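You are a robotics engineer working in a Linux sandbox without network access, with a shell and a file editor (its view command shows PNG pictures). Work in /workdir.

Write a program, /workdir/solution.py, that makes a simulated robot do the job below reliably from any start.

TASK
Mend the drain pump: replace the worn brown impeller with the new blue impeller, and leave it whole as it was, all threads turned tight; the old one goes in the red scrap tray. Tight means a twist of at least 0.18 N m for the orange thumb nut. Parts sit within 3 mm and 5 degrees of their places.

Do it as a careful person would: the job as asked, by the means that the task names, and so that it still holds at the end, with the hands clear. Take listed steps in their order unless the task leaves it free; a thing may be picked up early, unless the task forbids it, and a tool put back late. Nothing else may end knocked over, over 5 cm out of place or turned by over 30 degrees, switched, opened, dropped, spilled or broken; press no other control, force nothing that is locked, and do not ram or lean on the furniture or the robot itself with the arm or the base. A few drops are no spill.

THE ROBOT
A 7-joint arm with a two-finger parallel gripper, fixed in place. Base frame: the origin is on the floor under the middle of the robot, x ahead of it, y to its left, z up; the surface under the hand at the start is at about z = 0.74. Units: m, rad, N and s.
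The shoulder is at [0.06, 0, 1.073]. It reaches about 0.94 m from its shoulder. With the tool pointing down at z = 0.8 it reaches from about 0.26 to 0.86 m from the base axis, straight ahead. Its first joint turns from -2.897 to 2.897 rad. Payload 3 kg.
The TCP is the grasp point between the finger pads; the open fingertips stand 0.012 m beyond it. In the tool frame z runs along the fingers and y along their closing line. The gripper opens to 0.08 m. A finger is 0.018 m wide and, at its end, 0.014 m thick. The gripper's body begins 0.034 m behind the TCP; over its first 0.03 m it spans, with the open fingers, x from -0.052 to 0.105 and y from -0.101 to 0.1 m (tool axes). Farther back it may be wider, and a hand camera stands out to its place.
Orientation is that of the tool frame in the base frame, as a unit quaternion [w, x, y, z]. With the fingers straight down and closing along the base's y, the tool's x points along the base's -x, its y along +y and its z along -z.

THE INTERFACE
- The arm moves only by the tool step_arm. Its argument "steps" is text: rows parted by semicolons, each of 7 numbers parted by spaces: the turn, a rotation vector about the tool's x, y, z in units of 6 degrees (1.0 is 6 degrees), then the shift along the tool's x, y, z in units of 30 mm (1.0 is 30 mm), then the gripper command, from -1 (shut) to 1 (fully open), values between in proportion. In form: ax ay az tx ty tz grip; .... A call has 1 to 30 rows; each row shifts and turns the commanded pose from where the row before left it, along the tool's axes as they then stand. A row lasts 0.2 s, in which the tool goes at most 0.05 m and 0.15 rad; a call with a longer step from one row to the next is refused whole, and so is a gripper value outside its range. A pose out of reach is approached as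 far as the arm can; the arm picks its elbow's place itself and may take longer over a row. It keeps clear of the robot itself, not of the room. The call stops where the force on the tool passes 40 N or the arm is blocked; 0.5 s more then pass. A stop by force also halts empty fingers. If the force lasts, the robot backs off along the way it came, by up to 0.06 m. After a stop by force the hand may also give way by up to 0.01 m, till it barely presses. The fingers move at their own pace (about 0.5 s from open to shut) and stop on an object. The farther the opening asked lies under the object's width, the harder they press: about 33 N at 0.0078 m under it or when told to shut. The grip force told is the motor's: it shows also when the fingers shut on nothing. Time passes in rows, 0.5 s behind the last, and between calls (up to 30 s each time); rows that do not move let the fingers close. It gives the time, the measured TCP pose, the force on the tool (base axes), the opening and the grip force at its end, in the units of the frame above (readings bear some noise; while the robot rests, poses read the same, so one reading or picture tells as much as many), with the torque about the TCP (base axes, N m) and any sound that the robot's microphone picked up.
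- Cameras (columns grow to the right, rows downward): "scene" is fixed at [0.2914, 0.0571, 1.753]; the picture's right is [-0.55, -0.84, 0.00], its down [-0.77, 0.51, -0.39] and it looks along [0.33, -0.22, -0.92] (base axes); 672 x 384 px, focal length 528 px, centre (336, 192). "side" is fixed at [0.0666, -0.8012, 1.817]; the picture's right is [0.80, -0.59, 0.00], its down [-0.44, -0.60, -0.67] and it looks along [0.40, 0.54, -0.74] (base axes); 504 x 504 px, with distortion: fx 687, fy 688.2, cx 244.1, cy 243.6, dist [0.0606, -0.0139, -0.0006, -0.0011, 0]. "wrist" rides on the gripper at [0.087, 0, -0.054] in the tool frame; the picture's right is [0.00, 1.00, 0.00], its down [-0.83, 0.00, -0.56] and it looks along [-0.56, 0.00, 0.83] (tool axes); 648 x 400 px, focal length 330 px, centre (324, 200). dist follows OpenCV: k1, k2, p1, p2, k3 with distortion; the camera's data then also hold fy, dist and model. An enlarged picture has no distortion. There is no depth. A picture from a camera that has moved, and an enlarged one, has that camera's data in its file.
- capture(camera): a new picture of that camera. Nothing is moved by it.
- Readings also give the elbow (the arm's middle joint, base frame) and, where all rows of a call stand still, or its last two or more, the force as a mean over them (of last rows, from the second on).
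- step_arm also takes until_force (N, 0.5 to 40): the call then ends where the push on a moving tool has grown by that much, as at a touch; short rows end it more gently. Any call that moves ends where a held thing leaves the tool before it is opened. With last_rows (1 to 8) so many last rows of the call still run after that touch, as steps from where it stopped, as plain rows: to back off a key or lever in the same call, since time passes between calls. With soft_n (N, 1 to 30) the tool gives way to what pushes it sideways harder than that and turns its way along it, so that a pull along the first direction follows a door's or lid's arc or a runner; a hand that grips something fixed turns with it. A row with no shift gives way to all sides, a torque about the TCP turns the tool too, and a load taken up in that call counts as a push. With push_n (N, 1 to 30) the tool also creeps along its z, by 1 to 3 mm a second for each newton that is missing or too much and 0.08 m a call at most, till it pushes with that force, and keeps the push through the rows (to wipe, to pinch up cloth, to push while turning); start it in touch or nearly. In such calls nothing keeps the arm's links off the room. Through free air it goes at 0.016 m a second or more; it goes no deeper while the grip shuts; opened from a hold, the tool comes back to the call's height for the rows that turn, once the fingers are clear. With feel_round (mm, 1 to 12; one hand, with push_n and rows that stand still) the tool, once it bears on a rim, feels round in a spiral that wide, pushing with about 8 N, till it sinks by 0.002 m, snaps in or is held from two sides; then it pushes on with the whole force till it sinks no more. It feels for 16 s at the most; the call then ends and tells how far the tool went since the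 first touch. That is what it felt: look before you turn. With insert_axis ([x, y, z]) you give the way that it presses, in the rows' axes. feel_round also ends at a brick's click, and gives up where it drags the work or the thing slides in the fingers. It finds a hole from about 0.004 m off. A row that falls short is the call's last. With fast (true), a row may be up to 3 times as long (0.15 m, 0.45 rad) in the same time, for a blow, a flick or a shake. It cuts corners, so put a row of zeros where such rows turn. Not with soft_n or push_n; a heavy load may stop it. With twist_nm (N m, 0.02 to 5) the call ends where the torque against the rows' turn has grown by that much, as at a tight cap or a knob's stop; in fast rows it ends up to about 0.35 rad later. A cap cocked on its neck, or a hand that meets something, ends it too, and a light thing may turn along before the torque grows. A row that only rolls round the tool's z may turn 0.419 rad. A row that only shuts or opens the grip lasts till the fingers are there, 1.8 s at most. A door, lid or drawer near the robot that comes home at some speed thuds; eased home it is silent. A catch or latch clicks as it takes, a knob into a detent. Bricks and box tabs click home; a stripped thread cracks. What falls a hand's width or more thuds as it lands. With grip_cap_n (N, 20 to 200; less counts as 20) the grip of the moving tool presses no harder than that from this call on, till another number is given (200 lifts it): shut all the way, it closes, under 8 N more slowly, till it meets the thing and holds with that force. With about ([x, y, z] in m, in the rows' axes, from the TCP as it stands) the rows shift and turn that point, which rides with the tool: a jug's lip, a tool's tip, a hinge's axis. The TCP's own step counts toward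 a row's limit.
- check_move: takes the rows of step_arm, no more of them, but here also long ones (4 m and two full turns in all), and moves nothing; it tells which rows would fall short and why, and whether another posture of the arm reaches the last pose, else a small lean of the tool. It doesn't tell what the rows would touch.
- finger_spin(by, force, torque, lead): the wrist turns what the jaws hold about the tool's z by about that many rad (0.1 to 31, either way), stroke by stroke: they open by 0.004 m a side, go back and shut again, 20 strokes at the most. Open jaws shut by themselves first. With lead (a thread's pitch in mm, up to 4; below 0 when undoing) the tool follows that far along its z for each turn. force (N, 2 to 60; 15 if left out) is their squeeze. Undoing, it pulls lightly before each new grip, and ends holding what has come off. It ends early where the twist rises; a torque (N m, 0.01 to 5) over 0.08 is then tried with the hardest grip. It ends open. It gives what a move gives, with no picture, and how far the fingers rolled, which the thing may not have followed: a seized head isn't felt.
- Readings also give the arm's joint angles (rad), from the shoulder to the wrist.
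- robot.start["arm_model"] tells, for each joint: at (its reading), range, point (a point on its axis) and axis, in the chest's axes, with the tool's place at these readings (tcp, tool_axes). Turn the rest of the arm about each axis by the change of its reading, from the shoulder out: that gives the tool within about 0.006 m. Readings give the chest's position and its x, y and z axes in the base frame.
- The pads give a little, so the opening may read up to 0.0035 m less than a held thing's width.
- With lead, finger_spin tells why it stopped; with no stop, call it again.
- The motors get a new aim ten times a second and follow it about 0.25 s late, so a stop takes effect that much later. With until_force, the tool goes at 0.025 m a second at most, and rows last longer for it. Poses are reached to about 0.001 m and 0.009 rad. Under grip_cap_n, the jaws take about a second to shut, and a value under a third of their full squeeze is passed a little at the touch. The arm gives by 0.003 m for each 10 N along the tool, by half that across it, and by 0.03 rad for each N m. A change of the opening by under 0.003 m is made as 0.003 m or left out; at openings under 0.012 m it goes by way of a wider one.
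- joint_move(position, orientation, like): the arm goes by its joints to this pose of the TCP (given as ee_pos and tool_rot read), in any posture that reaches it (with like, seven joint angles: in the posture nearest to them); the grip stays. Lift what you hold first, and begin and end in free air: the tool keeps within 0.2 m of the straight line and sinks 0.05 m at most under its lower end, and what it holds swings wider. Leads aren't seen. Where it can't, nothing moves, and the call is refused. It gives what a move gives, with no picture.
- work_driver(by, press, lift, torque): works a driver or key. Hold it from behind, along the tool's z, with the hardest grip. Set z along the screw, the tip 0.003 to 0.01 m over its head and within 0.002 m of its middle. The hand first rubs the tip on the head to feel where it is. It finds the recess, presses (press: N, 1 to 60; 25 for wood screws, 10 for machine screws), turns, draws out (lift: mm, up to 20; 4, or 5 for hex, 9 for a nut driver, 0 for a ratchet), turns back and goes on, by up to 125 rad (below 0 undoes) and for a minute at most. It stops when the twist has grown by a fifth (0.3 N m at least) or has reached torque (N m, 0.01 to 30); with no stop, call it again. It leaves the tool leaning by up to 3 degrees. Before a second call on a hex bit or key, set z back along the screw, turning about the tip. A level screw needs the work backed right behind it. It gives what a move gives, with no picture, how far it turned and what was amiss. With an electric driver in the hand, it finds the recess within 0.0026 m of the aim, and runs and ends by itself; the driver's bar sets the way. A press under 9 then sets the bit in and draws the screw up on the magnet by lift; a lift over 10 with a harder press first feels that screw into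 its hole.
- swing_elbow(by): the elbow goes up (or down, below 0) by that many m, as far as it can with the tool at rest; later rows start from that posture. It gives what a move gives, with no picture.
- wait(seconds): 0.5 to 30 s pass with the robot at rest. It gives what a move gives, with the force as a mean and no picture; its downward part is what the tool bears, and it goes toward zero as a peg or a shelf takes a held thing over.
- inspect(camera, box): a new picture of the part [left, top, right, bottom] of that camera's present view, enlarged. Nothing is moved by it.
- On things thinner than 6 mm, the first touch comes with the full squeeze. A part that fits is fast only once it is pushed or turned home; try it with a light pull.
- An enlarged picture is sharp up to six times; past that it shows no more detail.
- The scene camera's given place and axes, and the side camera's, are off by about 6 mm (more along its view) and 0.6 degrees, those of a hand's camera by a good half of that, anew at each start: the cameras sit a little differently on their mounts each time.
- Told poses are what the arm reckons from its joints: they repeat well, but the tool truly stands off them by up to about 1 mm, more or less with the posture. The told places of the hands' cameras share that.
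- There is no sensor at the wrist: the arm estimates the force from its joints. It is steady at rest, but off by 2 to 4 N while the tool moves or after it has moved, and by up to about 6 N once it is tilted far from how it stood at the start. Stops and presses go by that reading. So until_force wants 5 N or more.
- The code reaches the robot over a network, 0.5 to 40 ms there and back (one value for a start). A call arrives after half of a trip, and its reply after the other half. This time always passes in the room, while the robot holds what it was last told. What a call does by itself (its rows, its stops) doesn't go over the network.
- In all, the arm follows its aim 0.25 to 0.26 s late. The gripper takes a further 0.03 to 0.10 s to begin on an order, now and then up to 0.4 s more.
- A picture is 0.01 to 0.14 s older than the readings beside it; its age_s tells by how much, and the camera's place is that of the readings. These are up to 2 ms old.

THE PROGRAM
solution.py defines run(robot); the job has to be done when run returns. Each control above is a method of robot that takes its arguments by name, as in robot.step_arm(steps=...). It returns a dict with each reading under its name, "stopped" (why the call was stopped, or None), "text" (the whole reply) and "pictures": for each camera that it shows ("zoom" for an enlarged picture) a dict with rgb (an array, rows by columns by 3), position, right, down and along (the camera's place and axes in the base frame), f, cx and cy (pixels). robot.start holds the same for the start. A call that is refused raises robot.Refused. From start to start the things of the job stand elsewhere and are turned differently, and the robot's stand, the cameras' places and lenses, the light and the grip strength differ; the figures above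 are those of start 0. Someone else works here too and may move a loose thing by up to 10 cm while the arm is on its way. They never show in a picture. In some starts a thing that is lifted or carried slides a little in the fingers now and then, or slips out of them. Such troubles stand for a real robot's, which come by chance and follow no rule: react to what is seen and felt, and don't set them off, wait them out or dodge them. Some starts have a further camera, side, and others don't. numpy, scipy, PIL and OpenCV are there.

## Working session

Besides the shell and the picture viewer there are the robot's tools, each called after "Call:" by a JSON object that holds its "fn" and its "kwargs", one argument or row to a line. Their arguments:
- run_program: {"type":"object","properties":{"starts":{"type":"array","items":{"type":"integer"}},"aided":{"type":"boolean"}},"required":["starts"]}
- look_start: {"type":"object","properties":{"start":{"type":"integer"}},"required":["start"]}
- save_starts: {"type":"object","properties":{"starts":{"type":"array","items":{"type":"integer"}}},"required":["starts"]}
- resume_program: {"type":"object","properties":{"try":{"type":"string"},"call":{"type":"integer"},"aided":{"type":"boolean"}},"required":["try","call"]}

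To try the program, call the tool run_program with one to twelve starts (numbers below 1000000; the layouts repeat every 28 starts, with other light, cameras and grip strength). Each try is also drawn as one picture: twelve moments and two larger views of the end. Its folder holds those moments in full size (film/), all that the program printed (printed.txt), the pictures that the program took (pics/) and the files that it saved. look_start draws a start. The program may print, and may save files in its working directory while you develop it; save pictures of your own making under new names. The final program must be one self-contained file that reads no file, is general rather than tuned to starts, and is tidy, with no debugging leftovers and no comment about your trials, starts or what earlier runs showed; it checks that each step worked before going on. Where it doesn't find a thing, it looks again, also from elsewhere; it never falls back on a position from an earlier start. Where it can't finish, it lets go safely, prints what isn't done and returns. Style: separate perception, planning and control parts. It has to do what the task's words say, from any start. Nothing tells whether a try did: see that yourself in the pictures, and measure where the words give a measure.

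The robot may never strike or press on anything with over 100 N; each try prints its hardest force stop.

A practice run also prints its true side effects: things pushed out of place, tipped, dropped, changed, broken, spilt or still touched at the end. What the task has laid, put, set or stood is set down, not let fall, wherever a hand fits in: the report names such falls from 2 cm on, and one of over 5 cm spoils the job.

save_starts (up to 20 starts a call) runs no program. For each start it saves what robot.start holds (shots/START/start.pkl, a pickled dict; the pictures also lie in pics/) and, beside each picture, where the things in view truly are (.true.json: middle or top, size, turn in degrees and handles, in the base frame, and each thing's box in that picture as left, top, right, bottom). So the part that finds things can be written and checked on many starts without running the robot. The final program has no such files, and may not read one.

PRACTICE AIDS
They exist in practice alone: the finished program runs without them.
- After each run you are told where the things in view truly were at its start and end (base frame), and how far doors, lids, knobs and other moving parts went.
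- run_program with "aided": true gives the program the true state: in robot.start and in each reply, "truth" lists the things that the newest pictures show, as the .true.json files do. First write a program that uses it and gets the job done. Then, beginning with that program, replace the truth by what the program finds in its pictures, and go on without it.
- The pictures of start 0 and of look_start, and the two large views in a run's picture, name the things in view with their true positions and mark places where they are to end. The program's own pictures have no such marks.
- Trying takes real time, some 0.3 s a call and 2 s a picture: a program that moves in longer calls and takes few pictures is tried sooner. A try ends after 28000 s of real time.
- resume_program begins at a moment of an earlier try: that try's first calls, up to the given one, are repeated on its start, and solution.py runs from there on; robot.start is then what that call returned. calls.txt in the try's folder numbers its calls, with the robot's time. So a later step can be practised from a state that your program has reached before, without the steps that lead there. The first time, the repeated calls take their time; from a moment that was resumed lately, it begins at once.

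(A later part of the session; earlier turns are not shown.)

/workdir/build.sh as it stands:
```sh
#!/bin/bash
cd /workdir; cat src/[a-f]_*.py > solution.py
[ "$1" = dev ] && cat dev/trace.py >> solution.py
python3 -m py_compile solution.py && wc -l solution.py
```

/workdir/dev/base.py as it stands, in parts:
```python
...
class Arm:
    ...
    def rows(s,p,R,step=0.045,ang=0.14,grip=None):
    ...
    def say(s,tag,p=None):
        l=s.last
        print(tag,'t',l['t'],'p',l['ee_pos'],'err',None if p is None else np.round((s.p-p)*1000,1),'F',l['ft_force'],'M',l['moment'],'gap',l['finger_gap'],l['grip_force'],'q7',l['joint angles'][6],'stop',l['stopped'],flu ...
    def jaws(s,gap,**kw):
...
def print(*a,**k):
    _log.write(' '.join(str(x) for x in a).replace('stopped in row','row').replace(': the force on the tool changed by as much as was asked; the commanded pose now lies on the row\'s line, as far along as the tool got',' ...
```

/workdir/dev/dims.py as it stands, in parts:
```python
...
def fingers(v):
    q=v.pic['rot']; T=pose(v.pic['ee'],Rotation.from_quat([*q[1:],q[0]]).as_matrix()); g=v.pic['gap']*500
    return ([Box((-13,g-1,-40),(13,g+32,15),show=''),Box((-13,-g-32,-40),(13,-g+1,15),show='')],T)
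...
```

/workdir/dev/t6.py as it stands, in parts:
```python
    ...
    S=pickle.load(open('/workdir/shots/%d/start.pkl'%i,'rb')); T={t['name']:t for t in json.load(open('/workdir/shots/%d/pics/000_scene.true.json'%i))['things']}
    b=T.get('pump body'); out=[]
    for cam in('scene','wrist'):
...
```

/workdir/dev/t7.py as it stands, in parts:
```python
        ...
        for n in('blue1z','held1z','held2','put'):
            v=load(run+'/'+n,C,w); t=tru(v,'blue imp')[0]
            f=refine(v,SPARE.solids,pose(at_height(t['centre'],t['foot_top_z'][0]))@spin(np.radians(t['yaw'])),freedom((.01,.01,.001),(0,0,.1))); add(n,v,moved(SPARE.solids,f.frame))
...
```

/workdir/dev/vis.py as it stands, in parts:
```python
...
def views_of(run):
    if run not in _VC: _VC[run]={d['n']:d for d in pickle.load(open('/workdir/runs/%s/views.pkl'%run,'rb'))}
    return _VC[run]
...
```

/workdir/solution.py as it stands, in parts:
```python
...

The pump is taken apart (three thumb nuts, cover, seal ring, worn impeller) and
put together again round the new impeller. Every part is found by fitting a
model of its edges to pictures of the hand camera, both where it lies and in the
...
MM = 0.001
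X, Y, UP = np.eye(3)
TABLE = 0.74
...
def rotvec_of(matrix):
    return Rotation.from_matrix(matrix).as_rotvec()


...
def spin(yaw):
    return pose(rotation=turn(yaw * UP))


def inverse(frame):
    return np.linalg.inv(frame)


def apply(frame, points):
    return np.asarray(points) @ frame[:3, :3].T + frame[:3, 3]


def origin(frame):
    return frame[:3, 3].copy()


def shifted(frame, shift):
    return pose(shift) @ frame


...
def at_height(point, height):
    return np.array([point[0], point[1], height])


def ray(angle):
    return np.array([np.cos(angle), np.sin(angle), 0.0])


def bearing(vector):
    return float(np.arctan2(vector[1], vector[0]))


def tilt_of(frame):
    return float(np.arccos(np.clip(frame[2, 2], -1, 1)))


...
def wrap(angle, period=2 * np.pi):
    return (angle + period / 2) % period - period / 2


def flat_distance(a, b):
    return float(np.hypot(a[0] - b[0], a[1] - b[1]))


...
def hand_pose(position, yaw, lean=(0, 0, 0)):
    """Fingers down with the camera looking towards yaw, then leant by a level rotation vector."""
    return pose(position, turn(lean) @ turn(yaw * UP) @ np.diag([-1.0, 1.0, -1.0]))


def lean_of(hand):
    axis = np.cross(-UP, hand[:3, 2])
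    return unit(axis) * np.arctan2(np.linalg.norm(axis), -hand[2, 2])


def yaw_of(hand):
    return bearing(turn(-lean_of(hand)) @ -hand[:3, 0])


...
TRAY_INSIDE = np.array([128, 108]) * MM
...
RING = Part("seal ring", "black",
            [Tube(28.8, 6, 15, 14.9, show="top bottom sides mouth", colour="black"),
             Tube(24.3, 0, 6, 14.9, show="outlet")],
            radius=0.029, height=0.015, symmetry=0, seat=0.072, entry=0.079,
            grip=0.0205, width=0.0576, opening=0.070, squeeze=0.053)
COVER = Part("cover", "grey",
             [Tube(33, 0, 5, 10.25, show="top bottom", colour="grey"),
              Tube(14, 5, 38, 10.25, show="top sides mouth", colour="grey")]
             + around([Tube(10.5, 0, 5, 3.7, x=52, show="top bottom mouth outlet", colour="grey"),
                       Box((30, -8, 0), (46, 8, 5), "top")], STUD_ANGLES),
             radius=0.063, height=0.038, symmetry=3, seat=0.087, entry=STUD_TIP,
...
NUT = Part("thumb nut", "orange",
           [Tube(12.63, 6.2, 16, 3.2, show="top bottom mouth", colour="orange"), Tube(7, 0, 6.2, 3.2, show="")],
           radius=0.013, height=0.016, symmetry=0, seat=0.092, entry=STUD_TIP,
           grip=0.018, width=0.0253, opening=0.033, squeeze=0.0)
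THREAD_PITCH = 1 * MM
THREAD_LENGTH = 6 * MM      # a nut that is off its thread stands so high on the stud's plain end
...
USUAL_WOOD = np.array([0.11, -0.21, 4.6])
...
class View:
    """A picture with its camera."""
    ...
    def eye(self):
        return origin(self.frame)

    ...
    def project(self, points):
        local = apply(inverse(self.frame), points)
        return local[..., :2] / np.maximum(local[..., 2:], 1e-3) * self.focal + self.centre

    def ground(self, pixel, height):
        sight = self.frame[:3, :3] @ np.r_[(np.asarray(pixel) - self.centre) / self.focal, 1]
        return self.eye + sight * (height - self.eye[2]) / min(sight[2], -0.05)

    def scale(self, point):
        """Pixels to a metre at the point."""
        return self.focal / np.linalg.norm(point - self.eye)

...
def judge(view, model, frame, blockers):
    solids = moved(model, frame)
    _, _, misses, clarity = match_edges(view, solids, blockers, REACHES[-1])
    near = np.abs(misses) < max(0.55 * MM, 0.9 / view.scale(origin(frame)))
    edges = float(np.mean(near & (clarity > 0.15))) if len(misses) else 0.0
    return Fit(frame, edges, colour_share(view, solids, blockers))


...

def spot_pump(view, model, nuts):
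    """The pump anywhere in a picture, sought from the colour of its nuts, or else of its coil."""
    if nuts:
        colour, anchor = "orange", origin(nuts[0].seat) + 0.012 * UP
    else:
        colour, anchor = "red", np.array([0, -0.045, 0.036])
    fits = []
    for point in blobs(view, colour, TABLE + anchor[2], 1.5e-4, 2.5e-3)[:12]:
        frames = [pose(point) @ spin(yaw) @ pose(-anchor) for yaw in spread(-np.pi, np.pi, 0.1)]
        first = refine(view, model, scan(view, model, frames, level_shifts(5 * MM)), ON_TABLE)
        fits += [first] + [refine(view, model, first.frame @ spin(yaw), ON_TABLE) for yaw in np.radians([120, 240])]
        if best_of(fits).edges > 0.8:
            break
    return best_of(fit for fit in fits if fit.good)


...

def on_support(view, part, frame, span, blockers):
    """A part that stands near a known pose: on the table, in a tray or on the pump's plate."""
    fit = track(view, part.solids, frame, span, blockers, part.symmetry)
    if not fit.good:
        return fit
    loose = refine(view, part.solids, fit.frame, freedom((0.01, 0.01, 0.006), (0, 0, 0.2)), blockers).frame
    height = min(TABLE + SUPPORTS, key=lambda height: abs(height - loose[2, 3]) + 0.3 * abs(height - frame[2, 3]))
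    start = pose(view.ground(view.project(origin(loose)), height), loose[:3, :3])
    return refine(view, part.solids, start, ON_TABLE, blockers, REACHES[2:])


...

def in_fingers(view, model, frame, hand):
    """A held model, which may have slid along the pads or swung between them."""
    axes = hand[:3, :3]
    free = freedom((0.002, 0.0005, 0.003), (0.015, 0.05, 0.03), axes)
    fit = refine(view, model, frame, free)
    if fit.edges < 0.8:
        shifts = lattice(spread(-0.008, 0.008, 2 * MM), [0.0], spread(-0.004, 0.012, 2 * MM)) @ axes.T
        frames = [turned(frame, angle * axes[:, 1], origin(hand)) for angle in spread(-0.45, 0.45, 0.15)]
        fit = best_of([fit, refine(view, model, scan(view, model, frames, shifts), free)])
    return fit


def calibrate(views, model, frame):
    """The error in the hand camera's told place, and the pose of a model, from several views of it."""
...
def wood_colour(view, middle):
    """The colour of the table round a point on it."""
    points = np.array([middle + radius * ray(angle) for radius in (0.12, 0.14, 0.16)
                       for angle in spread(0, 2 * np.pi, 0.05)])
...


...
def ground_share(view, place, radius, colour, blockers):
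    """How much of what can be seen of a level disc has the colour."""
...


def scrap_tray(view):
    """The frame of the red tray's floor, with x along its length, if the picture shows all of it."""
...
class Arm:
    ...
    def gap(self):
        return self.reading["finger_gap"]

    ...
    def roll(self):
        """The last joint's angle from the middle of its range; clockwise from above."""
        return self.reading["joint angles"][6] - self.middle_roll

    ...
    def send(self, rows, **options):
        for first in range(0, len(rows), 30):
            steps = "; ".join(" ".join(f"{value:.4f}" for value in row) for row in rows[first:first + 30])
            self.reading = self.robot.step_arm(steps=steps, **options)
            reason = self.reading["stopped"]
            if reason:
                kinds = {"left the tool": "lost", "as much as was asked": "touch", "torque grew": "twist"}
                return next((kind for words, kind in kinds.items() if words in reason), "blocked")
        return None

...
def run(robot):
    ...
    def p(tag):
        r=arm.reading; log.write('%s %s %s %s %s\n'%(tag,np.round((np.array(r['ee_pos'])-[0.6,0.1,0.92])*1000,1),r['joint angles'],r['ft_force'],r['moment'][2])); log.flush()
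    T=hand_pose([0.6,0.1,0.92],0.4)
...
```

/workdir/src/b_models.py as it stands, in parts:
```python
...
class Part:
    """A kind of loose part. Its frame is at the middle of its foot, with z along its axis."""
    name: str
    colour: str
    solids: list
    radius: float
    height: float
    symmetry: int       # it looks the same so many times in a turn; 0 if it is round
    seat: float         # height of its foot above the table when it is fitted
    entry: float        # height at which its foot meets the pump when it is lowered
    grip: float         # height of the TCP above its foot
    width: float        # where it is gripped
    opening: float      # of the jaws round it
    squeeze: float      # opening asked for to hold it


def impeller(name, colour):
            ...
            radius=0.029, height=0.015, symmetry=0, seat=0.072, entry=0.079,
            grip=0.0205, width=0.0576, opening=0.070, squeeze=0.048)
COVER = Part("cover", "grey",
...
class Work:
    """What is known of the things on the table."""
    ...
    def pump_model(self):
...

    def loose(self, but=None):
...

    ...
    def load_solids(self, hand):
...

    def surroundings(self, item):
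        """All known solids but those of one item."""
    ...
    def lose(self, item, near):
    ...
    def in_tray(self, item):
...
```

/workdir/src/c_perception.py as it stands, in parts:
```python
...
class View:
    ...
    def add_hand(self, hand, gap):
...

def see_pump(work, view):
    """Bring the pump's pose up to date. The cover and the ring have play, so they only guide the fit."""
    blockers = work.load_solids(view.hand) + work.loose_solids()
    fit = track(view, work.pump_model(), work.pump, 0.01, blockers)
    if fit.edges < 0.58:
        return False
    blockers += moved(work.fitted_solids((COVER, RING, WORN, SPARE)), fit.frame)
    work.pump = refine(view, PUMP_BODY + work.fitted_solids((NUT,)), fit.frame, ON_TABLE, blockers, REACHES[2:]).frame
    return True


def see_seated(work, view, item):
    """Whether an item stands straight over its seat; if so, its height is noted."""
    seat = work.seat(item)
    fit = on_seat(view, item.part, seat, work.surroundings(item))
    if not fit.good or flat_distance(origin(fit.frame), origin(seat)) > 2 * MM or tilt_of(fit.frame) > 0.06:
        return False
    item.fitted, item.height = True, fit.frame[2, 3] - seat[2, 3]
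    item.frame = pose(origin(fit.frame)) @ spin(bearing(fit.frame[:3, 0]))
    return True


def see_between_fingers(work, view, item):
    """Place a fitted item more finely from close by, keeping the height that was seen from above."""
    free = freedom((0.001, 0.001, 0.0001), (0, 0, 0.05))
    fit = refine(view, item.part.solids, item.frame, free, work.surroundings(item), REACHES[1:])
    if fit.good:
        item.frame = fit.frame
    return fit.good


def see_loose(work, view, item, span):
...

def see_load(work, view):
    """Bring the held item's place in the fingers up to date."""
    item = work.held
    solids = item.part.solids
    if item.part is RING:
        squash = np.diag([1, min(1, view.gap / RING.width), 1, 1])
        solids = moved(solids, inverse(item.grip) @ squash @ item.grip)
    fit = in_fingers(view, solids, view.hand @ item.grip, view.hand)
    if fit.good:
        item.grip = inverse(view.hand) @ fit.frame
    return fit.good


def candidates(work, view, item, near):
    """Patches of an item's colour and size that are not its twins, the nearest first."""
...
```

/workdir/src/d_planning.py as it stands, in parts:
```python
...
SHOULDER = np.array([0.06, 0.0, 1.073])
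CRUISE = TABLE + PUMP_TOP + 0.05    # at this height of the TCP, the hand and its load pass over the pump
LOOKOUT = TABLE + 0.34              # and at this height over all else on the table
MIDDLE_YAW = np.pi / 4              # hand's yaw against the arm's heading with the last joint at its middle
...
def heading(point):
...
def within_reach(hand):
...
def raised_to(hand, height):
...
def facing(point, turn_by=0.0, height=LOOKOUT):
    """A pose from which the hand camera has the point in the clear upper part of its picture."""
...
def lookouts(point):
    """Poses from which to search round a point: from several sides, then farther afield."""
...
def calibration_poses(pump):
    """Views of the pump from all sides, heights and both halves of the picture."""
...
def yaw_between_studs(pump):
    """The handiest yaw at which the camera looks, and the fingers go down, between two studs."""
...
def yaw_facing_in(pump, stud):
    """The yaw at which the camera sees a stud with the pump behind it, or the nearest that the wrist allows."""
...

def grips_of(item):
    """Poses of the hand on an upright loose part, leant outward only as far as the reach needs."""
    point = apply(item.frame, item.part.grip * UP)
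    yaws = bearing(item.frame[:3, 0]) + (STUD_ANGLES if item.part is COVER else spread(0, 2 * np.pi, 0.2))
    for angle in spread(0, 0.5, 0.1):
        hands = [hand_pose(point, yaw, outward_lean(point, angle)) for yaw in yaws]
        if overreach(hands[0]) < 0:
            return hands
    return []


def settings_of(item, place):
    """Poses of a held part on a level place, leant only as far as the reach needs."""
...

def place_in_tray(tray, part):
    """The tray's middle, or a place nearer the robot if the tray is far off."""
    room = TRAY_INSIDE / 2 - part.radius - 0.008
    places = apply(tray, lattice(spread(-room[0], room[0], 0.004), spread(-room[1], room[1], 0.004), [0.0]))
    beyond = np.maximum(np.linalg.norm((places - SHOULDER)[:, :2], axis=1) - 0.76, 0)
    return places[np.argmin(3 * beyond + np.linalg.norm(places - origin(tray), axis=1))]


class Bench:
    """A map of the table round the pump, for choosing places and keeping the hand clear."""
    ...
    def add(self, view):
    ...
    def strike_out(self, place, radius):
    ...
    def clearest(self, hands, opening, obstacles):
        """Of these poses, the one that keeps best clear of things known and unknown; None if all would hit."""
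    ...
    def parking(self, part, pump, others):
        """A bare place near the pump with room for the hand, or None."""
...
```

```bash
cd /workdir; python3 - <<'E'
def sub(path, old, new, count=1):
    s=open(path).read(); assert old in s, (path, old); open(path,'w').write(s.replace(old,new,count))
p='src/d_planning.py'
sub(p,'''def grips_of(item):''','''def yaw_for_turning(pump, stud):
    """The yaw at the middle of a stroke on a nut, at which both fingers are farthest from the cover's pipe."""
    natural = heading(stud) + MIDDLE_YAW
    return natural + wrap(bearing(origin(pump) - stud) - natural, np.pi)


def sits_well(item):
    """Whether a held item is straight and deep enough in the fingers to be fitted."""
    point, axis = apply(item.grip, item.part.grip * UP), item.grip[:3, 2]
    return np.hypot(*axis[:2]) < 0.05 and abs(point[0]) < 0.003 and -0.003 < point[2] < 0.005


def hand_over_seat(seat, item, yaw, height):
    """The pose at which a held item is over its seat, with its foot at a height above the table."""
    if item.part is COVER:
        yaw += wrap(bearing(seat[:3, 0]) - bearing((hand_pose(origin(seat), yaw) @ item.grip)[:3, 0]), 2 * np.pi / 3)
    hand = hand_pose(origin(seat), yaw)
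    return shifted(hand, at_height(origin(seat), TABLE + height) - origin(hand @ item.grip))


def grips_of(item):''')
sub(p,'''def place_in_tray(tray, part):
    """The tray's middle, or a place nearer the robot if the tray is far off."""
    room = TRAY_INSIDE / 2 - part.radius - 0.008''','''def place_in_tray(tray):
    """The tray's middle, or a place nearer the robot, with room for the fingers, if the tray is far off."""
    room = TRAY_INSIDE / 2 - 0.04''')
E
cat > src/e_control.py <<'E'
# =============================================================================
# Control
# =============================================================================

FULL_OPENING = 0.08
STROKE = 2.1        # how far the wrist rolls with one grip on a nut
ROLL_STEP = 0.41


class Setback(Exception):
    """A step did not work."""


class Arm:
    """Moves of the hand. A move that cannot be made, or loses the load, raises a Setback."""

    def __init__(self, robot):
        self.robot, self.reading = robot, robot.start
        self.asked, self.loaded = FULL_OPENING, False
        self.middle_roll = float(np.mean(robot.start["arm_model"]["range"][6]))

    # ---- readings ------------------------------------------------------------

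    def call(self, control, **arguments):
        try:
            reply = control(**arguments)
        except self.robot.Refused as refusal:
            raise Setback(f"the robot refused a call: {refusal}") from refusal
        self.reading = {**self.reading, **reply}
        return reply

    @property
    def pose(self):
        w, x, y, z = self.reading["tool_rot"]
        return pose(self.reading["ee_pos"], Rotation.from_quat([x, y, z, w]).as_matrix())

    @property
    def height(self):
        return self.reading["ee_pos"][2]

    @property
    def gap(self):
        return self.reading["finger_gap"]

    @property
    def holding(self):
        return self.gap > 0.004 and self.reading["grip_force"] > 1

    def miss(self, target):
        """How far the hand is from a pose, as the error of a point 4 cm from the TCP."""
        error = inverse(self.pose) @ target
        return np.linalg.norm(np.r_[origin(error), 0.04 * rotvec_of(error[:3, :3])])

    # ---- rows ----------------------------------------------------------------

    def row(self, rotvec=(0, 0, 0), shift=(0, 0, 0)):
        return np.r_[np.divide(rotvec, np.radians(6)), np.divide(shift, 0.03), 2 * self.asked / FULL_OPENING - 1]

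    def jaw_row(self, opening):
        self.asked = min(opening, FULL_OPENING)
        return self.row()

    def roll_rows(self, angle, advance=0.0, step=ROLL_STEP):
        """A roll, clockwise from above, and an advance along the fingers."""
        count = max(1, int(np.ceil(abs(angle) / step)))
        return [self.row(angle / count * UP, advance / count * UP)] * count

    def path_rows(self, start, target, step):
        """A straight way between two poses, rolling the way round that keeps the last joint in its range."""
        yaw, lean, shift = yaw_of(start), lean_of(start), origin(target) - origin(start)
        roll = self.reading["joint angles"][6] - self.middle_roll
        roll += wrap(heading(origin(target)) - heading(origin(start)))
        swing = roll + wrap(yaw_of(target) - yaw - roll)
        tip = lean_of(target) - lean
        count = max(1, int(np.ceil(max(np.linalg.norm(shift) / step, np.hypot(swing, np.linalg.norm(tip)) / 0.14))))
        way = [hand_pose(origin(start) + share * shift, yaw + share * swing, lean + share * tip)
               for share in np.linspace(0, 1, count + 1)]
        steps = [inverse(before) @ after for before, after in zip(way, way[1:])]
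        return [self.row(rotvec_of(step[:3, :3]), origin(step)) for step in steps]

    def send(self, rows, **options):
        """Run rows; returns whether the force or twist that the options name ended them."""
        for first in range(0, len(rows), 30):
            steps = "; ".join(" ".join(f"{value:.4f}" for value in row) for row in rows[first:first + 30])
            reason = self.call(self.robot.step_arm, steps=steps, **options)["stopped"]
            if self.loaded and not self.holding:
                raise Setback("the load slipped out of the fingers")
            if reason:
                if "asked" not in reason and "left the tool" not in reason:
                    raise Setback("the hand was blocked")
                return "asked" in reason
        return False

    # ---- moves ---------------------------------------------------------------

    def move(self, target, step=0.04, **options):
        """Go straight to a pose; returns whether a touch ended the move."""
        for _ in range(5):
            if self.send(self.path_rows(self.pose, target, step), **options):
                return True
            if self.miss(target) < 0.005:
                return False
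        raise Setback("the hand does not get to its place")

    def settle(self, target):
        """Get exactly to a pose. The joints stick on tiny steps, so each correction comes with a short lift."""
        if self.miss(target) > 0.003:
            self.move(target, step=0.015)
        for _ in range(4):
            error = origin(target) - origin(self.pose)
            if np.hypot(*error[:2]) < 0.3 * MM and self.miss(target) < 0.7 * MM:
                return
            above = shifted(target, 2 * MM * UP)
            self.send(self.path_rows(self.pose, above, 0.01) + [self.row()] + self.path_rows(above, target, 0.01))

    def rise(self, height=CRUISE):
        if self.height < height - 0.003:
            self.move(within_reach(raised_to(self.pose, height)), step=0.03)

    def lift_elbow(self):
        """Rolls of the wrist make the elbow drift sideways; bring it back over the arm's line."""
        aside = np.cross(ray(heading(origin(self.pose))), np.subtract(self.reading["elbow"], SHOULDER))[2]
        if abs(aside) > 0.08:
            self.call(self.robot.swing_elbow, by=0.3)

    def travel(self, target):
        """Go up, across and down to a pose at or above the cruising height."""
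        self.rise(target[2, 3])
        self.lift_elbow()
        if self.height > target[2, 3] + 0.01:
            self.move(within_reach(raised_to(target, self.height)))
        self.move(target)

    def hover(self, hand):
        self.travel(within_reach(raised_to(hand, CRUISE)))

    def lower(self, hand, force, slack=0.0):
        """Go gently down to a pose, or past it by the slack; returns how far above it the hand stopped.

        The force reading is rough, so an early touch counts only if it comes twice at the same height.
        """
        goal = shifted(hand, -slack * UP)
        for _ in range(6):
            if not self.move(goal, step=0.004 if force > 6 else 0.0015, until_force=force):
                break
            first = self.height
            if first < hand[2, 3] + 1.5 * MM:
                break
            self.move(shifted(self.pose, 0.003 * UP))
            if not self.move(goal, step=0.0015, until_force=force) or self.height > first - MM:
                break
        return self.height - hand[2, 3]

    # ---- fingers -------------------------------------------------------------

    def open(self, opening):
        self.loaded = False
        self.send([self.jaw_row(opening)])

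    def grasp(self, part):
        self.send([self.jaw_row(part.squeeze)], grip_cap_n=200)
        if not self.holding or abs(self.gap - part.width) > (0.012 if part is RING else 0.005):
            raise Setback(f"the fingers did not close on the {part.name}")
        self.loaded = True

    def roll_back(self, yaw):
        """Rows that let go of a nut and roll the open fingers round it to a yaw."""
        return [self.jaw_row(NUT.opening)] + self.roll_rows(wrap(yaw_of(self.pose) - yaw))

    def regrip(self, yaw, squeeze, cap=200):
        """Take a new grip on a nut at another yaw."""
        self.send(self.roll_back(yaw) + [self.row(), self.jaw_row(squeeze)], grip_cap_n=cap)
        if abs(self.gap - NUT.width) > 0.004:
            raise Setback("the fingers did not close on the nut")

    def twist_after(self, angle):
        """Roll a little, and read the torque against the roll once the hand is at rest."""
        self.send(self.roll_rows(angle))
        return self.reading["moment"][2]


class Eyes:
    """The hand camera. Its place is reckoned from the hand's, so that both are in exactly the same frame."""

    def __init__(self, robot, arm):
        self.robot, self.arm = robot, arm
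        self.whole = View(robot.start["pictures"]["wrist"])
        self.mount = inverse(arm.pose) @ self.whole.told
        self.correction, self.wood = np.eye(4), USUAL_WOOD

    def box_round(self, point, radius):
        self.whole.frame = self.arm.pose @ self.mount @ self.correction
        pixel, half = self.whole.project(point), radius * self.whole.scale(point)
        low, high = np.maximum(pixel - half, 0), np.minimum(pixel + half, self.whole.size)
        return [int(value) for value in (*low, *high)] if np.all(high - low > 30) else None

    def look(self, point=None, radius=None):
        """A new picture: the whole view, or an enlarged one round a point."""
        box = None if point is None else self.box_round(point, radius)
        if box:
            picture = self.arm.call(self.robot.inspect, camera="wrist", box=box)["pictures"]["zoom"]
        else:
            picture = self.arm.call(self.robot.capture, camera="wrist")["pictures"]["wrist"]
        hand = self.arm.pose
        view = View({**picture, "position": origin(hand @ self.mount)}, self.correction, self.wood)
        view.add_hand(hand, self.arm.gap)
        return view


E
cat > src/f_job.py <<'E'
# =============================================================================
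# The job
# =============================================================================

TIGHT = 0.27                # twist to be read; the task asks for 0.18, and the reading is rough
TIGHTENING_GRIP = 35        # at this force the pads slip on a nut before its thread can come to harm
RUNNING_SQUEEZE = 0.021     # opening asked for on a nut that turns freely
LEAD = THREAD_PITCH * STROKE / (2 * np.pi)


class Repair:
    """The steps of the job. Each checks its result, and can be begun again after a Setback."""

    def __init__(self, robot):
        self.robot, self.work, self.bench = robot, Work(), None
        self.arm = Arm(robot)
        self.eyes = Eyes(robot, self.arm)

    # ---- looking -------------------------------------------------------------

    def search(self, what, near, spot):
        """Look from one lookout after another until spot(view) gives something."""
        for hand in lookouts(near):
            self.arm.travel(hand)
            found = spot(self.eyes.look())
            if found is not None:
                return found
        raise Setback(f"the {what} was not found")

    def find_pump(self, near):
        work = self.work
        nuts = [nut for nut in work.nuts if nut.fitted]
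        work.pump = self.search("pump", near, lambda view: spot_pump(view, work.pump_model(), nuts)).frame

    def check_pump(self, view):
        if not see_pump(self.work, view):
            self.find_pump(origin(self.work.pump))
            raise Setback("the pump was not where it had been")

    def look_at_pump(self):
        view = self.eyes.look(origin(self.work.pump) + 0.09 * UP, 0.09)
        self.check_pump(view)
        return view

    def look_at(self, item):
        return self.eyes.look(origin(item.frame) + 0.01 * UP, item.part.radius + 0.03)

    def spot_item(self, view, item, near):
        """An item anywhere in a picture: patches of its colour are enlarged and tried one by one."""
        for point in candidates(self.work, view, item, near):
            close = self.eyes.look(point, item.part.radius + 0.03)
            fit = on_support(close, item.part, pose(at_height(point, TABLE)), 0.015, self.work.surroundings(item))
            if fit.good and fit.edges > 0.7:
                return fit.frame
        return None

    def find_item(self, item):
        """Find an item that went missing: on its seat if that is close by, or else anywhere round."""
        work = self.work
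        near = origin(work.pump) if item.near is None else item.near
        if item.near is not None and flat_distance(near, origin(work.seat(item))) < 0.04:
            self.arm.hover(hand_pose(origin(work.seat(item)), yaw_between_studs(work.pump)))
            if see_seated(work, self.look_at_pump(), item):
                return
        item.frame = self.search(item.name, near, lambda view: self.spot_item(view, item, near))

    def find_tray(self):
        work, tray = self.work, None
        near = origin(work.pump if work.tray is None else work.tray)
        if work.tray is not None:
            self.arm.travel(facing(near, height=CRUISE + 0.06))
            tray = scrap_tray(self.eyes.look())
        work.tray = self.search("scrap tray", near, scrap_tray) if tray is None else tray

    def calibrate_camera(self):
        work, views = self.work, []
        self.eyes.wood = wood_colour(self.eyes.look(), origin(work.pump))
        for hand in calibration_poses(work.pump):
            self.arm.travel(hand)
            views.append(self.eyes.look(origin(work.pump) + 0.1 * UP, 0.08))
        correction, pump = calibrate(views, work.pump_model(), work.pump)
        if not all(judge(view, work.pump_model(), pump, []).edges > 0.7 for view in views):
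            raise Setback("the views of the pump do not agree")
        self.eyes.correction, work.pump = correction, pump

    def map_table(self):
        work = self.work
        self.bench = Bench(origin(work.pump))
        middle = origin(work.pump) - 0.08 * ray(heading(origin(work.pump)))
        for turn_by in (2.9, 1.5, 0, -1.5):
            self.arm.travel(within_reach(hand_pose(at_height(middle, LOOKOUT), heading(middle) + turn_by)))
            view = self.eyes.look()
            self.bench.add(view)
            if work.tray is None:
                work.tray = scrap_tray(view)
            if work.spare.frame is None:
                work.spare.frame = self.spot_item(view, work.spare, origin(work.pump))

    def survey(self):
        scene = View(self.arm.call(self.robot.capture, camera="scene")["pictures"]["scene"])
        hint = spot_pump(scene, self.work.pump_model(), self.work.nuts)
        self.find_pump(origin(hint.frame) if hint else scene.ground(scene.centre, TABLE))
        self.calibrate_camera()
        self.map_table()

    # ---- taking hold ---------------------------------------------------------

    def straddle(self, hand, opening):
        """Bring the open fingers down to a pose."""
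        self.arm.open(opening)
        above = shifted(hand, 0.028 * UP)
        self.arm.move(above, step=0.03)
        self.arm.move(above)
        if self.arm.lower(hand, 8) > 2 * MM:
            raise Setback("the fingers met something on their way down")

    def reach_fitted(self, item, yaw):
        """Put the open fingers round an item on the pump."""
        work, part = self.work, item.part
        self.arm.hover(hand_pose(origin(work.seat(item)), yaw))
        if not see_seated(work, self.look_at_pump(), item):
            work.lose(item, origin(work.seat(item)))
            raise Setback(f"the {item.name} is not on its seat")
        self.straddle(hand_pose(origin(item.frame) + part.grip * UP, yaw), part.opening)
        if not see_between_fingers(work, self.eyes.look(), item):
            raise Setback(f"the {item.name} is not between the fingers")
        self.arm.settle(hand_pose(origin(item.frame) + part.grip * UP, yaw))

    def reach_loose(self, item):
        """Put the open fingers round an item on the table."""
        work, part = self.work, item.part
        opening = max(part.opening, 0.04)
        hand = self.bench.clearest(grips_of(item), opening, work.surroundings(item))
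        if hand is None:
            work.lose(item, origin(item.frame))
            raise Setback(f"there is no way to take the {item.name}")
        hold = inverse(item.frame) @ hand

        def on_item():
            yaw = yaw_of(item.frame @ hold if part is COVER else hand)
            return hand_pose(apply(item.frame, part.grip * UP), yaw, lean_of(hand))

        self.arm.hover(hand)
        if not see_loose(work, self.look_at(item), item, 0.015):
            work.lose(item, origin(item.frame))
            raise Setback(f"the {item.name} is not where it was")
        self.straddle(on_item(), opening)
        if not see_loose(work, self.eyes.look(), item, 0.005):
            raise Setback(f"the {item.name} is not between the fingers")
        self.arm.settle(on_item())

    def take(self, item):
        self.arm.grasp(item.part)
        item.grip = inverse(self.arm.pose) @ item.frame
        self.work.held, item.fitted = item, False

    def draw_off(self, item):
        """Take an item and lift it gently off the pump."""
        self.take(item)
        start = self.arm.pose
        if self.arm.move(shifted(start, 0.008 * UP), step=0.002, until_force=7):
            self.arm.move(start)
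            self.arm.open(item.part.opening)
            self.work.held, item.fitted = None, True
            raise Setback(f"the {item.name} does not come off")
        self.arm.move(shifted(start, 0.028 * UP), step=0.01)

    def hold(self, item):
        """Have an item in the fingers, above the pump's height."""
        work = self.work
        if not item.fitted and item.frame is None:
            self.find_item(item)
        if item.fitted:
            if item.part is NUT:
                self.unscrew(item)
            else:
                self.reach_fitted(item, yaw_between_studs(work.pump))
            self.draw_off(item)
        elif work.held is not item:
            self.reach_loose(item)
            self.take(item)
            self.arm.move(shifted(self.arm.pose, 0.015 * UP), step=0.008)
        self.arm.rise()

    # ---- putting down --------------------------------------------------------

    def release(self):
        item, self.work.held = self.work.held, None
        self.arm.open(item.part.opening)
        self.arm.move(shifted(self.arm.pose, 0.03 * UP), step=0.015)

    def set_down(self, place, ground):
        """Stand the held item on a place that shows the colour of the ground."""
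        work, arm, item = self.work, self.arm, self.work.held
        see_load(work, self.eyes.look())
        hand = self.bench.clearest(settings_of(item, place), item.part.opening, work.surroundings(item))
        if hand is None:
            self.bench.strike_out(place, 0.01)
            raise Setback(f"there is no room to set the {item.name} down")
        goal = origin(hand @ item.grip)
        arm.hover(hand)
        view = self.eyes.look()
        seen = see_load(work, view)
        blockers = work.load_solids(view.hand) + work.surroundings(item)
        if ground_share(view, place, item.part.radius + 0.006, ground, blockers) < 0.8:
            self.bench.strike_out(place, item.part.radius)
            raise Setback(f"the place for the {item.name} is taken")
        hand = shifted(hand, goal - origin(hand @ item.grip))
        arm.move(shifted(hand, (0.018 if seen else 0.05) * UP), step=0.03)
        if arm.lower(hand, 5, slack=0.003) > 0.012 and seen:
            self.bench.strike_out(place, item.part.radius)
            raise Setback(f"the {item.name} met something on its way down")
        standing = arm.pose @ item.grip
        item.frame = pose(at_height(origin(standing), place[2])) @ spin(bearing(standing[:3, 0]))
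        self.release()
        arm.rise(arm.height + 0.05)
        if not see_loose(work, self.look_at(item), item, 0.012):
            work.lose(item, place)
            raise Setback(f"the {item.name} does not stand where it was put")

    def park(self, item):
        self.hold(item)
        place = self.bench.parking(item.part, self.work.pump, self.work.loose())
        if place is None:
            raise Setback(f"there is no free place for the {item.name}")
        self.set_down(place, "wood")

    def scrap(self, item):
        self.hold(item)
        self.find_tray()
        self.set_down(place_in_tray(self.work.tray), "red")
        if not self.work.in_tray(item):
            raise Setback(f"the {item.name} is not in the scrap tray")

    def check_scrap(self, item):
        if self.work.held is None and item.frame is not None:
            self.find_tray()
            if not see_loose(self.work, self.look_at(item), item, 0.015):
                self.work.lose(item, origin(self.work.tray))
        if item.frame is None:
            self.find_item(item)
        if self.work.held or not self.work.in_tray(item):
            self.scrap(item)

    # ---- fitting -------------------------------------------------------------

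    def insert(self, item):
        """Put an item on its seat; a nut as far as it goes without turning."""
        work, arm, part = self.work, self.arm, item.part
        self.hold(item)
        seat = origin(work.seat(item))
        yaw = yaw_facing_in(work.pump, seat) if part is NUT else yaw_between_studs(work.pump)
        arm.hover(hand_pose(seat, yaw))
        for height in (part.entry + 0.012, part.entry + 0.003, part.entry + 0.003):
            view = self.eyes.look()
            if not see_load(work, view) or not sits_well(item):
                self.park(item)
                raise Setback(f"the {item.name} had slid in the fingers")
            self.check_pump(view)
            ready = hand_over_seat(work.seat(item), item, yaw, height)
            arm.settle(ready)
        rest = THREAD_LENGTH if part is NUT else 0.0
        if arm.lower(hand_over_seat(work.seat(item), item, yaw, part.seat + rest), 5, slack=0.002) > 1.5 * MM:
            arm.move(ready, step=0.01)
            raise Setback(f"the {item.name} did not go down on its seat")
        self.release()
        item.fitted, item.height = True, rest
        arm.rise()

    def check_seated(self, item, within):
        if not see_seated(self.work, self.look_at_pump(), item):
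            self.work.lose(item, origin(self.work.seat(item)))
            raise Setback(f"the {item.name} is not on its seat")
        return item.height < within

    def fit(self, item):
        self.insert(item)
        if not self.check_seated(item, 1.8 * MM):
            raise Setback(f"the {item.name} stands too high")

    # ---- nuts ----------------------------------------------------------------

    def reach_nut(self, nut):
        """Put the open fingers round a nut on its stud; returns the yaw at the middle of a stroke."""
        yaw = yaw_for_turning(self.work.pump, origin(self.work.seat(nut)))
        self.reach_fitted(nut, yaw)
        return yaw

    def stroke(self, yaw, way, lead=LEAD, squeeze=RUNNING_SQUEEZE):
        """Take a new grip and turn a nut down (way 1) or up (-1); returns whether it got tight."""
        self.arm.regrip(yaw + way * STROKE / 2, squeeze, TIGHTENING_GRIP if way > 0 else 200)
        limit = {"twist_nm": 0.32} if way > 0 else {}
        return self.arm.send(self.arm.roll_rows(way * STROKE, way * lead), **limit)

    def follow_nut(self, nut, yaw):
        """See between the fingers how high a nut has got, and bring the hand level with it."""
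        work, arm = self.work, self.arm
        arm.send(arm.roll_back(yaw))
        work.pump = shifted(work.pump, at_height(origin(arm.pose) - origin(work.seat(nut)), 0))
        if not see_seated(work, self.eyes.look(), nut):
            raise Setback("the nut is not between the fingers")
        arm.settle(hand_pose(origin(nut.frame) + NUT.grip * UP, yaw))

    def unscrew(self, nut):
        yaw = self.reach_nut(nut)
        for _ in range(4):
            if nut.height > THREAD_LENGTH - 0.8 * MM:
                break
            for count in range(int(np.ceil((THREAD_LENGTH - nut.height) / LEAD))):
                self.stroke(yaw, -1, squeeze=NUT.squeeze if count < 2 else RUNNING_SQUEEZE)
            self.follow_nut(nut, yaw)
        else:
            raise Setback("the nut does not come up its thread")
        for _ in range(5):
            self.stroke(yaw, -1, lead=0.0)
        self.follow_nut(nut, yaw)

    def run_down(self, nut, yaw):
        for _ in range(5):
            if nut.height < MM:
                return
            for _ in range(int((nut.height - 0.3 * MM) / LEAD)):
                if self.stroke(yaw, 1):
                    break
            self.follow_nut(nut, yaw)
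        raise Setback("the nut does not run down its thread")

    def holds_twist(self, yaw):
        """Measure the twist on a nut in small steps, against the readings of the same roll in the air."""
        arm = self.arm
        arm.send(arm.roll_back(yaw + STROKE / 2))
        idle = np.mean([arm.twist_after(STROKE / 12) for _ in range(12)])
        arm.regrip(yaw + STROKE / 2, NUT.squeeze, TIGHTENING_GRIP)
        twists = []
        while len(twists) < 32:
            twists.append(arm.twist_after(STROKE / 32) - idle)
            if len(twists) >= 3 and np.mean(twists[-3:]) > TIGHT:
                return True
        return False

    def tighten(self, yaw):
        for _ in range(3):
            any(self.stroke(yaw, 1, lead=LEAD / 2, squeeze=NUT.squeeze) for _ in range(4))
            if self.holds_twist(yaw):
                return
        raise Setback("the nut does not get tight")

    def fasten(self, nut):
        if not nut.fitted:
            self.insert(nut)
        yaw = self.reach_nut(nut)
        self.run_down(nut, yaw)
        self.tighten(yaw)
        self.arm.send(self.arm.roll_back(yaw))
        self.arm.rise()
        if not self.check_seated(nut, 1.5 * MM):
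            raise Setback("the nut was tight before it was down")

    # ---- the whole -----------------------------------------------------------

    def steps(self):
        work = self.work
        yield "find the pump", self.survey, ()
        for number, nut in enumerate(work.nuts, 1):
            yield f"take off nut {number}", self.park, (nut,)
        yield "take off the cover", self.park, (work.cover,)
        yield "take out the seal ring", self.park, (work.ring,)
        yield "put the worn impeller in the scrap tray", self.scrap, (work.worn,)
        yield "fit the new impeller", self.fit, (work.spare,)
        yield "fit the seal ring", self.fit, (work.ring,)
        yield "fit the cover", self.fit, (work.cover,)
        for number, nut in enumerate(work.nuts, 1):
            yield f"tighten nut {number}", self.fasten, (nut,)
        yield "see that the worn impeller still lies in the scrap tray", self.check_scrap, (work.worn,)

    def back_off(self):
        """Note a load that is gone, let go of all but a load, and lift the hand."""
        work, arm = self.work, self.arm
        if work.held and not arm.holding:
            work.lose(work.held, origin(arm.pose))
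        if not work.held:
            arm.open(max(arm.asked, arm.gap + 0.008 * arm.holding))
        arm.rise()

    def persist(self, step, arguments=(), tries=8):
        """Do a step, beginning it again after a setback; returns the last setback if it never worked."""
        trouble = None
        for _ in range(tries):
            try:
                if trouble:
                    self.back_off()
                step(*arguments)
                return None
            except Setback as setback:
                trouble = setback
        return trouble

    def withdraw(self):
        """Set down what is still held and lift the hand clear."""
        self.persist(self.back_off, tries=2)
        if self.work.held:
            self.persist(self.park, (self.work.held,), tries=3)
        self.persist(self.back_off, tries=2)
        self.persist(self.arm.rise, (CRUISE + 0.05,), tries=2)


def run(robot):
    repair = Repair(robot)
    steps = list(repair.steps())
    for index, (_, step, arguments) in enumerate(steps):
        trouble = repair.persist(step, arguments)
        if trouble:
            repair.withdraw()
            print(f"Stopped: {trouble}. Not done: " + "; ".join(name for name, _, _ in steps[index:]) + ".")
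            return
    repair.withdraw()
    print("The impeller is replaced, the nuts are tight and the worn impeller is in the scrap tray.")
E
cat > dev/trace.py <<'E'


# ---- development tracing (not part of the final program) ----
import pickle as _pk, time as _tm, traceback as _tb
_log = open('log.txt', 'w'); _S = dict(n=0, t=0.0, truth=[], views=[], depth=0, call=0)
def _p(*a):
    _log.write('%6.1f c%d ' % (_S['t'], _S['call']) + ' '.join(str(x) for x in a) + '\n'); _log.flush()
def _f(F):
    return '[%.1f %.1f %.1f y%.1f t%.1f]' % (*(origin(F) * 1000), np.degrees(bearing(F[:3, 0])), np.degrees(tilt_of(F)))
class _Robot:
    def __init__(s, r): s.r = r; s.start = r.start; s.Refused = r.Refused
    def __getattr__(s, name):
        def call(**k):
            out = getattr(s.r, name)(**k); _S['call'] += 1; _S['t'] = out.get('t', _S['t'])
            if _S['call'] == 1: _p('KEYS', list(out))
            if name in ('step_arm', 'swing_elbow'):
                snd = [l for l in out['text'].split('\n') if 'heard' in l.lower() or 'short' in l]
                aside = np.cross(ray(heading(np.array(out['ee_pos']))), np.subtract(out['elbow'], SHOULDER))[2]
                _p('    arm', k['steps'].count(';') + 1 if 'steps' in k else name, {a: b for a, b in k.items() if a != 'steps'} or '', out['ee_pos'], 'F', out['ft_force'], 'Mz', out['moment'][2], 'gap', out['finger_gap'], out['grip_force'], 'q7', out['joint angles'][6], 'el %.2f' % aside, 'STOP ' + out['stopped'][:70] if out['stopped'] else '', *snd)
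            if out.get('truth'): _S['truth'] = out['truth']
            return out
        return call
_look = Eyes.look
def _look2(self, *a):
    v = _look(self, *a); v.n = _S['call']; w = _S['job'].work
    _S['views'].append(dict(n=v.n, told=v.told, frame=v.frame, f=v.focal, centre=v.centre, wood=v.wood, hand=self.arm.pose, gap=self.arm.gap, truth=_S['truth'], fits=[], pump=w.pump, tray=w.tray, items=[(i.part.name, i.seat, i.fitted, i.frame, i.grip if i is w.held else None, i.height) for i in w.items]))
    cv2.imwrite('v%d.jpg' % v.n, v.rgb[:, :, ::-1].astype(np.uint8), [cv2.IMWRITE_JPEG_QUALITY, 97, cv2.IMWRITE_JPEG_SAMPLING_FACTOR, cv2.IMWRITE_JPEG_SAMPLING_FACTOR_444])
    _p('   look', v.n, 'f%.0f' % v.focal); return v
Eyes.look = _look2
def _wrapfit(name):
    g = globals()[name]
    def h(view, model, *a, **k):
        t = _tm.process_time(); r = g(view, model, *a, **k)
        what = model.name if isinstance(model, Part) else len(model)
        _p('   ', name, what, 'none' if r is None else '%s e%.2f c%.2f' % (_f(r.frame), r.edges, r.colour), '%.1fs' % (_tm.process_time() - t))
        if r is not None and _S['views']: _S['views'][-1]['fits'].append((name, what, r.frame))
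        return r
    globals()[name] = h
for _n in ('spot_pump', 'track', 'on_support', 'on_seat', 'in_fingers', 'in_any_pose'):
    if _n in globals(): _wrapfit(_n)
def _truth(item):
    key = {'thumb nut': 'nut', 'cover': 'cover', 'seal ring': 'seal', 'worn impeller': 'brown', 'new impeller': 'blue imp', 'pump': 'pump body'}[item]
    return [(t['centre'], t['yaw'], t['tilt']) for t in _S['truth'] if key in t['name'] and 'centre' in t]
def _wrapsee(name):
    g = globals()[name]
    def h(work, view, *a):
        before = a[0].frame if name == 'see_between_fingers' else None
        r = g(work, view, *a); item = a[0] if a else work.held
        if name == 'see_load':
            G = item.grip; _p('   LOAD', item.name, r, np.round(apply(G, item.part.grip * UP) * 1000, 2), 'tilt', np.round(np.degrees(G[:2, 2]), 1), _truth(item.name) if item.part is not NUT else '')
        if name == 'see_pump': _p('   PUMP', r, _f(work.pump), _truth('pump'))
        if name == 'see_seated': _p('   SEAT', item.name, r, round(item.height * 1000, 2), _truth(item.name))
        if name == 'see_between_fingers':
            f = judge(view, item.part.solids, item.frame, work.surroundings(item)); _p('   BETWEEN', item.name, r, np.round((origin(item.frame) - origin(before)) * 1000, 2), 'e%.2f c%.2f' % (f.edges, f.colour))
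        return r
    globals()[name] = h
for _n in ('see_load', 'see_pump', 'see_seated', 'see_between_fingers'): _wrapsee(_n)
def _wrapjob(name):
    g = getattr(Repair, name)
    def h(self, *a, **k):
        _S['job'] = self; w = self.work; item = next((x for x in a if isinstance(x, Item)), w.held)
        _p('>', name, item.name if item else '')
        try: r = g(self, *a, **k)
        except Setback as e:
            if not hasattr(e, 'said'): e.said = 1; _p('!! SETBACK in', name, e, _truth(item.name) if item else '')
            raise
        if name == 'holds_twist': _p('TWIST', r)
        if name == 'survey':
            C = self.eyes.correction; _p('CAL', np.round(origin(C) * 1000, 2), np.round(np.degrees(rotvec_of(C[:3, :3])), 2), 'wood', np.round(self.eyes.wood, 2), 'pump', _f(w.pump), 'tray', None if w.tray is None else _f(w.tray), 'spare', None if w.spare.frame is None else _f(w.spare.frame))
            cv2.imwrite('bench.png', self.bench.bare.reshape(self.bench.shape)[::-1, ::-1].astype(np.uint8) * 255)
        return r
    setattr(Repair, name, h)
for _n in 'survey find_pump find_item find_tray reach_fitted reach_loose take draw_off unscrew set_down park scrap insert fit run_down tighten holds_twist fasten check_scrap back_off withdraw'.split(): _wrapjob(_n)
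_run = run
def run(robot):
    try: _run(_Robot(robot))
    except Exception:
        _p('!! CRASH', _tb.format_exc()); raise
    finally:
        _pk.dump(_S['views'], open('views.pkl', 'wb')); _p('END cpu %.0f' % _tm.process_time())
E
./build.sh dev; grep -n "^def \|^class " solution.py | wc -l; python3 - <<'E'
import ast,builtins
src=open('/workdir/solution.py').read(); t=ast.parse(src)
ns={}; 
import os; os.chdir('/tmp'); exec(compile(src,'s','exec'),ns)
# crude undefined-name check
for f in ast.walk(t):
    if isinstance(f,ast.FunctionDef):
        loc={n.id for n in ast.walk(f) if isinstance(n,ast.Name) and isinstance(n.ctx,ast.Store)}|{a.arg for n in ast.walk(f) if isinstance(n,ast.arguments) for a in n.args+n.kwonlyargs+[x for x in (n.vararg,n.kwarg) if x]}|{n.name for n in ast.walk(f) if isinstance(n,(ast.FunctionDef,ast.ExceptHandler))}
        for n in ast.walk(f):
            if isinstance(n,ast.Name) and isinstance(n.ctx,ast.Load) and n.id not in loc and n.id not in ns and not hasattr(builtins,n.id): print(f.name,n.id,n.lineno)
E
```

```text
1713 solution.py
100
h g 1666
h name 1668
h name 1669
h g 1681
h name 1682
h name 1684
h name 1685
h name 1686
h name 1680
h name 1695
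h name 1700
h name 1701
h g 1696
h name 1698
distance self 997
on_item hand 1356
on_item hand 1357
on_item part 1356
on_item hold 1356
on_item item 1357
on_item item 1356
on_item part 1357
call name 1649
call name 1647
call s 1647
call name 1652
```

```bash
cd /workdir; python3 - <<'E'
def sub(path, old, new, count=1):
    s=open(path).read(); assert old in s, (path, old); open(path,'w').write(s.replace(old,new,count))
p='src/e_control.py'
sub(p,'''                if "asked" not in reason and "left the tool" not in reason:
                    raise Setback("the hand was blocked")
                return "asked" in reason
''','''                met = "as much as was asked" in reason or "torque grew" in reason
                if not met and "left the tool" not in reason:
                    raise Setback("the hand was blocked")
                return met
''')
sub(p,'''            self.move(within_reach(raised_to(target, self.height)))
        self.move(target)
''','''            self.move(within_reach(raised_to(target, self.height)))
        self.move(target)
        self.move(target)
''')
sub(p,'''        if not self.holding or abs(self.gap - part.width) > (0.012 if part is RING else 0.005):''',
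'''        if not self.holding or not part.width - part.give - 0.004 < self.gap < part.width + 0.004:''')
p='src/b_models.py'
sub(p,'''    squeeze: float      # opening asked for to hold it
''','''    squeeze: float      # opening asked for to hold it
    give: float = 0.0   # how far it may squash in the jaws
''')
sub(p,'squeeze=0.048)','squeeze=0.048, give=0.016)')
sub('src/c_perception.py','''    if item.part is RING:
        squash = np.diag([1, min(1, view.gap / RING.width), 1, 1])''','''    if item.part.give:
        squash = np.diag([1, min(1, view.gap / item.part.width), 1, 1])''')
p='src/f_job.py'
sub(p,'''    def find_item(self, item):
        """Find an item that went missing: on its seat if that is close by, or else anywhere round."""
        work = self.work
        near = origin(work.pump) if item.near is None else item.near
        if item.near is not None and flat_distance(near, origin(work.seat(item))) < 0.04:
            self.arm.hover(hand_pose(origin(work.seat(item)), yaw_between_studs(work.pump)))
            if see_seated(work, self.look_at_pump(), item):
                return
        item.frame''','''    def look_at_seat(self, item, yaw):
        """Whether an item is on its seat, seen from above it."""
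        self.arm.hover(hand_pose(origin(self.work.seat(item)), yaw))
        view = self.eyes.look(origin(self.work.pump) + 0.09 * UP, 0.09)
        self.check_pump(view)
        return see_seated(self.work, view, item)

    def check_seated(self, item, yaw):
        if not self.look_at_seat(item, yaw):
            self.work.lose(item, origin(self.work.seat(item)))
            raise Setback(f"the {item.name} is not on its seat")

    def locate(self, item):
        """Find an item if it is missing: on its seat if it was lost close by, or else anywhere round."""
        work = self.work
        if item.fitted or item.frame is not None:
            return
        near = origin(work.pump) if item.near is None else item.near
        if item.near is not None and flat_distance(near, origin(work.seat(item))) < 0.04:
            if self.look_at_seat(item, yaw_between_studs(work.pump)):
                return
        item.frame''')
sub(p,'''    def look_at_pump(self):
        view = self.eyes.look(origin(self.work.pump) + 0.09 * UP, 0.09)
        self.check_pump(view)
        return view

''','')
sub(p,'''        self.arm.hover(hand_pose(origin(work.seat(item)), yaw))
        if not see_seated(work, self.look_at_pump(), item):
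            work.lose(item, origin(work.seat(item)))
            raise Setback(f"the {item.name} is not on its seat")
        self.straddle(''','''        self.check_seated(item, yaw)
        self.straddle(''')
sub(p,'''        if not item.fitted and item.frame is None:
            self.find_item(item)
        if item.fitted:''','''        self.locate(item)
        if item.fitted:''')
sub(p,'''        if item.frame is None:
            self.find_item(item)
        if self.work.held''','''        self.locate(item)
        if self.work.held''')
sub(p,'''        self.release()
        item.fitted, item.height = True, rest
        arm.rise()

    def check_seated(self, item, within):
        if not see_seated(self.work, self.look_at_pump(), item):
            self.work.lose(item, origin(self.work.seat(item)))
            raise Setback(f"the {item.name} is not on its seat")
        return item.height < within

    def fit(self, item):
        self.insert(item)
        if not self.check_seated(item, 1.8 * MM):
            raise Setback(f"the {item.name} stands too high")
''','''        item.fitted, item.height = True, rest
        self.release()

    def fit(self, item):
        self.locate(item)
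        if not item.fitted or item.height > HOME:
            self.insert(item)
        self.check_seated(item, yaw_between_studs(self.work.pump))
        if item.height > HOME:
            raise Setback(f"the {item.name} stands too high")
''')
sub(p,'''            any(self.stroke(yaw, 1, lead=LEAD / 2, squeeze=NUT.squeeze) for _ in range(4))
''','''            for _ in range(4):
                if self.stroke(yaw, 1, lead=LEAD / 2, squeeze=NUT.squeeze):
                    break
''')
sub(p,'''    def fasten(self, nut):
        if not nut.fitted:''','''    def fasten(self, nut):
        self.locate(nut)
        if not nut.fitted:''')
sub(p,'''        self.arm.rise()
        if not self.check_seated(nut, 1.5 * MM):
''','''        self.check_seated(nut, yaw)
        if nut.height > HOME:
''')
sub(p,'''LEAD = THREAD''','''HOME = 1.6 * MM             # a part that is seen no higher than this above its seat is down
LEAD = THREAD''')
sub('dev/trace.py','find_item','locate')
sub('dev/trace.py',"        _p('>', name, item.name if item else '')","        if name != 'locate' or not (item.fitted or item.frame is not None): _p('>', name, item.name if item else '')")
E
./build.sh dev; cat >> solution.py <<'E'
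_run2 = run
def run(robot):
    k = int(abs(robot.start['pictures']['scene']['position'][0]) * 1e4) % 3
    object.__setattr__(RING, 'squeeze', (0.050, 0.046, 0.042)[k]); _p('RINGSQ', RING.squeeze)
    _run2(robot)
E
```

```text
1719 solution.py
```

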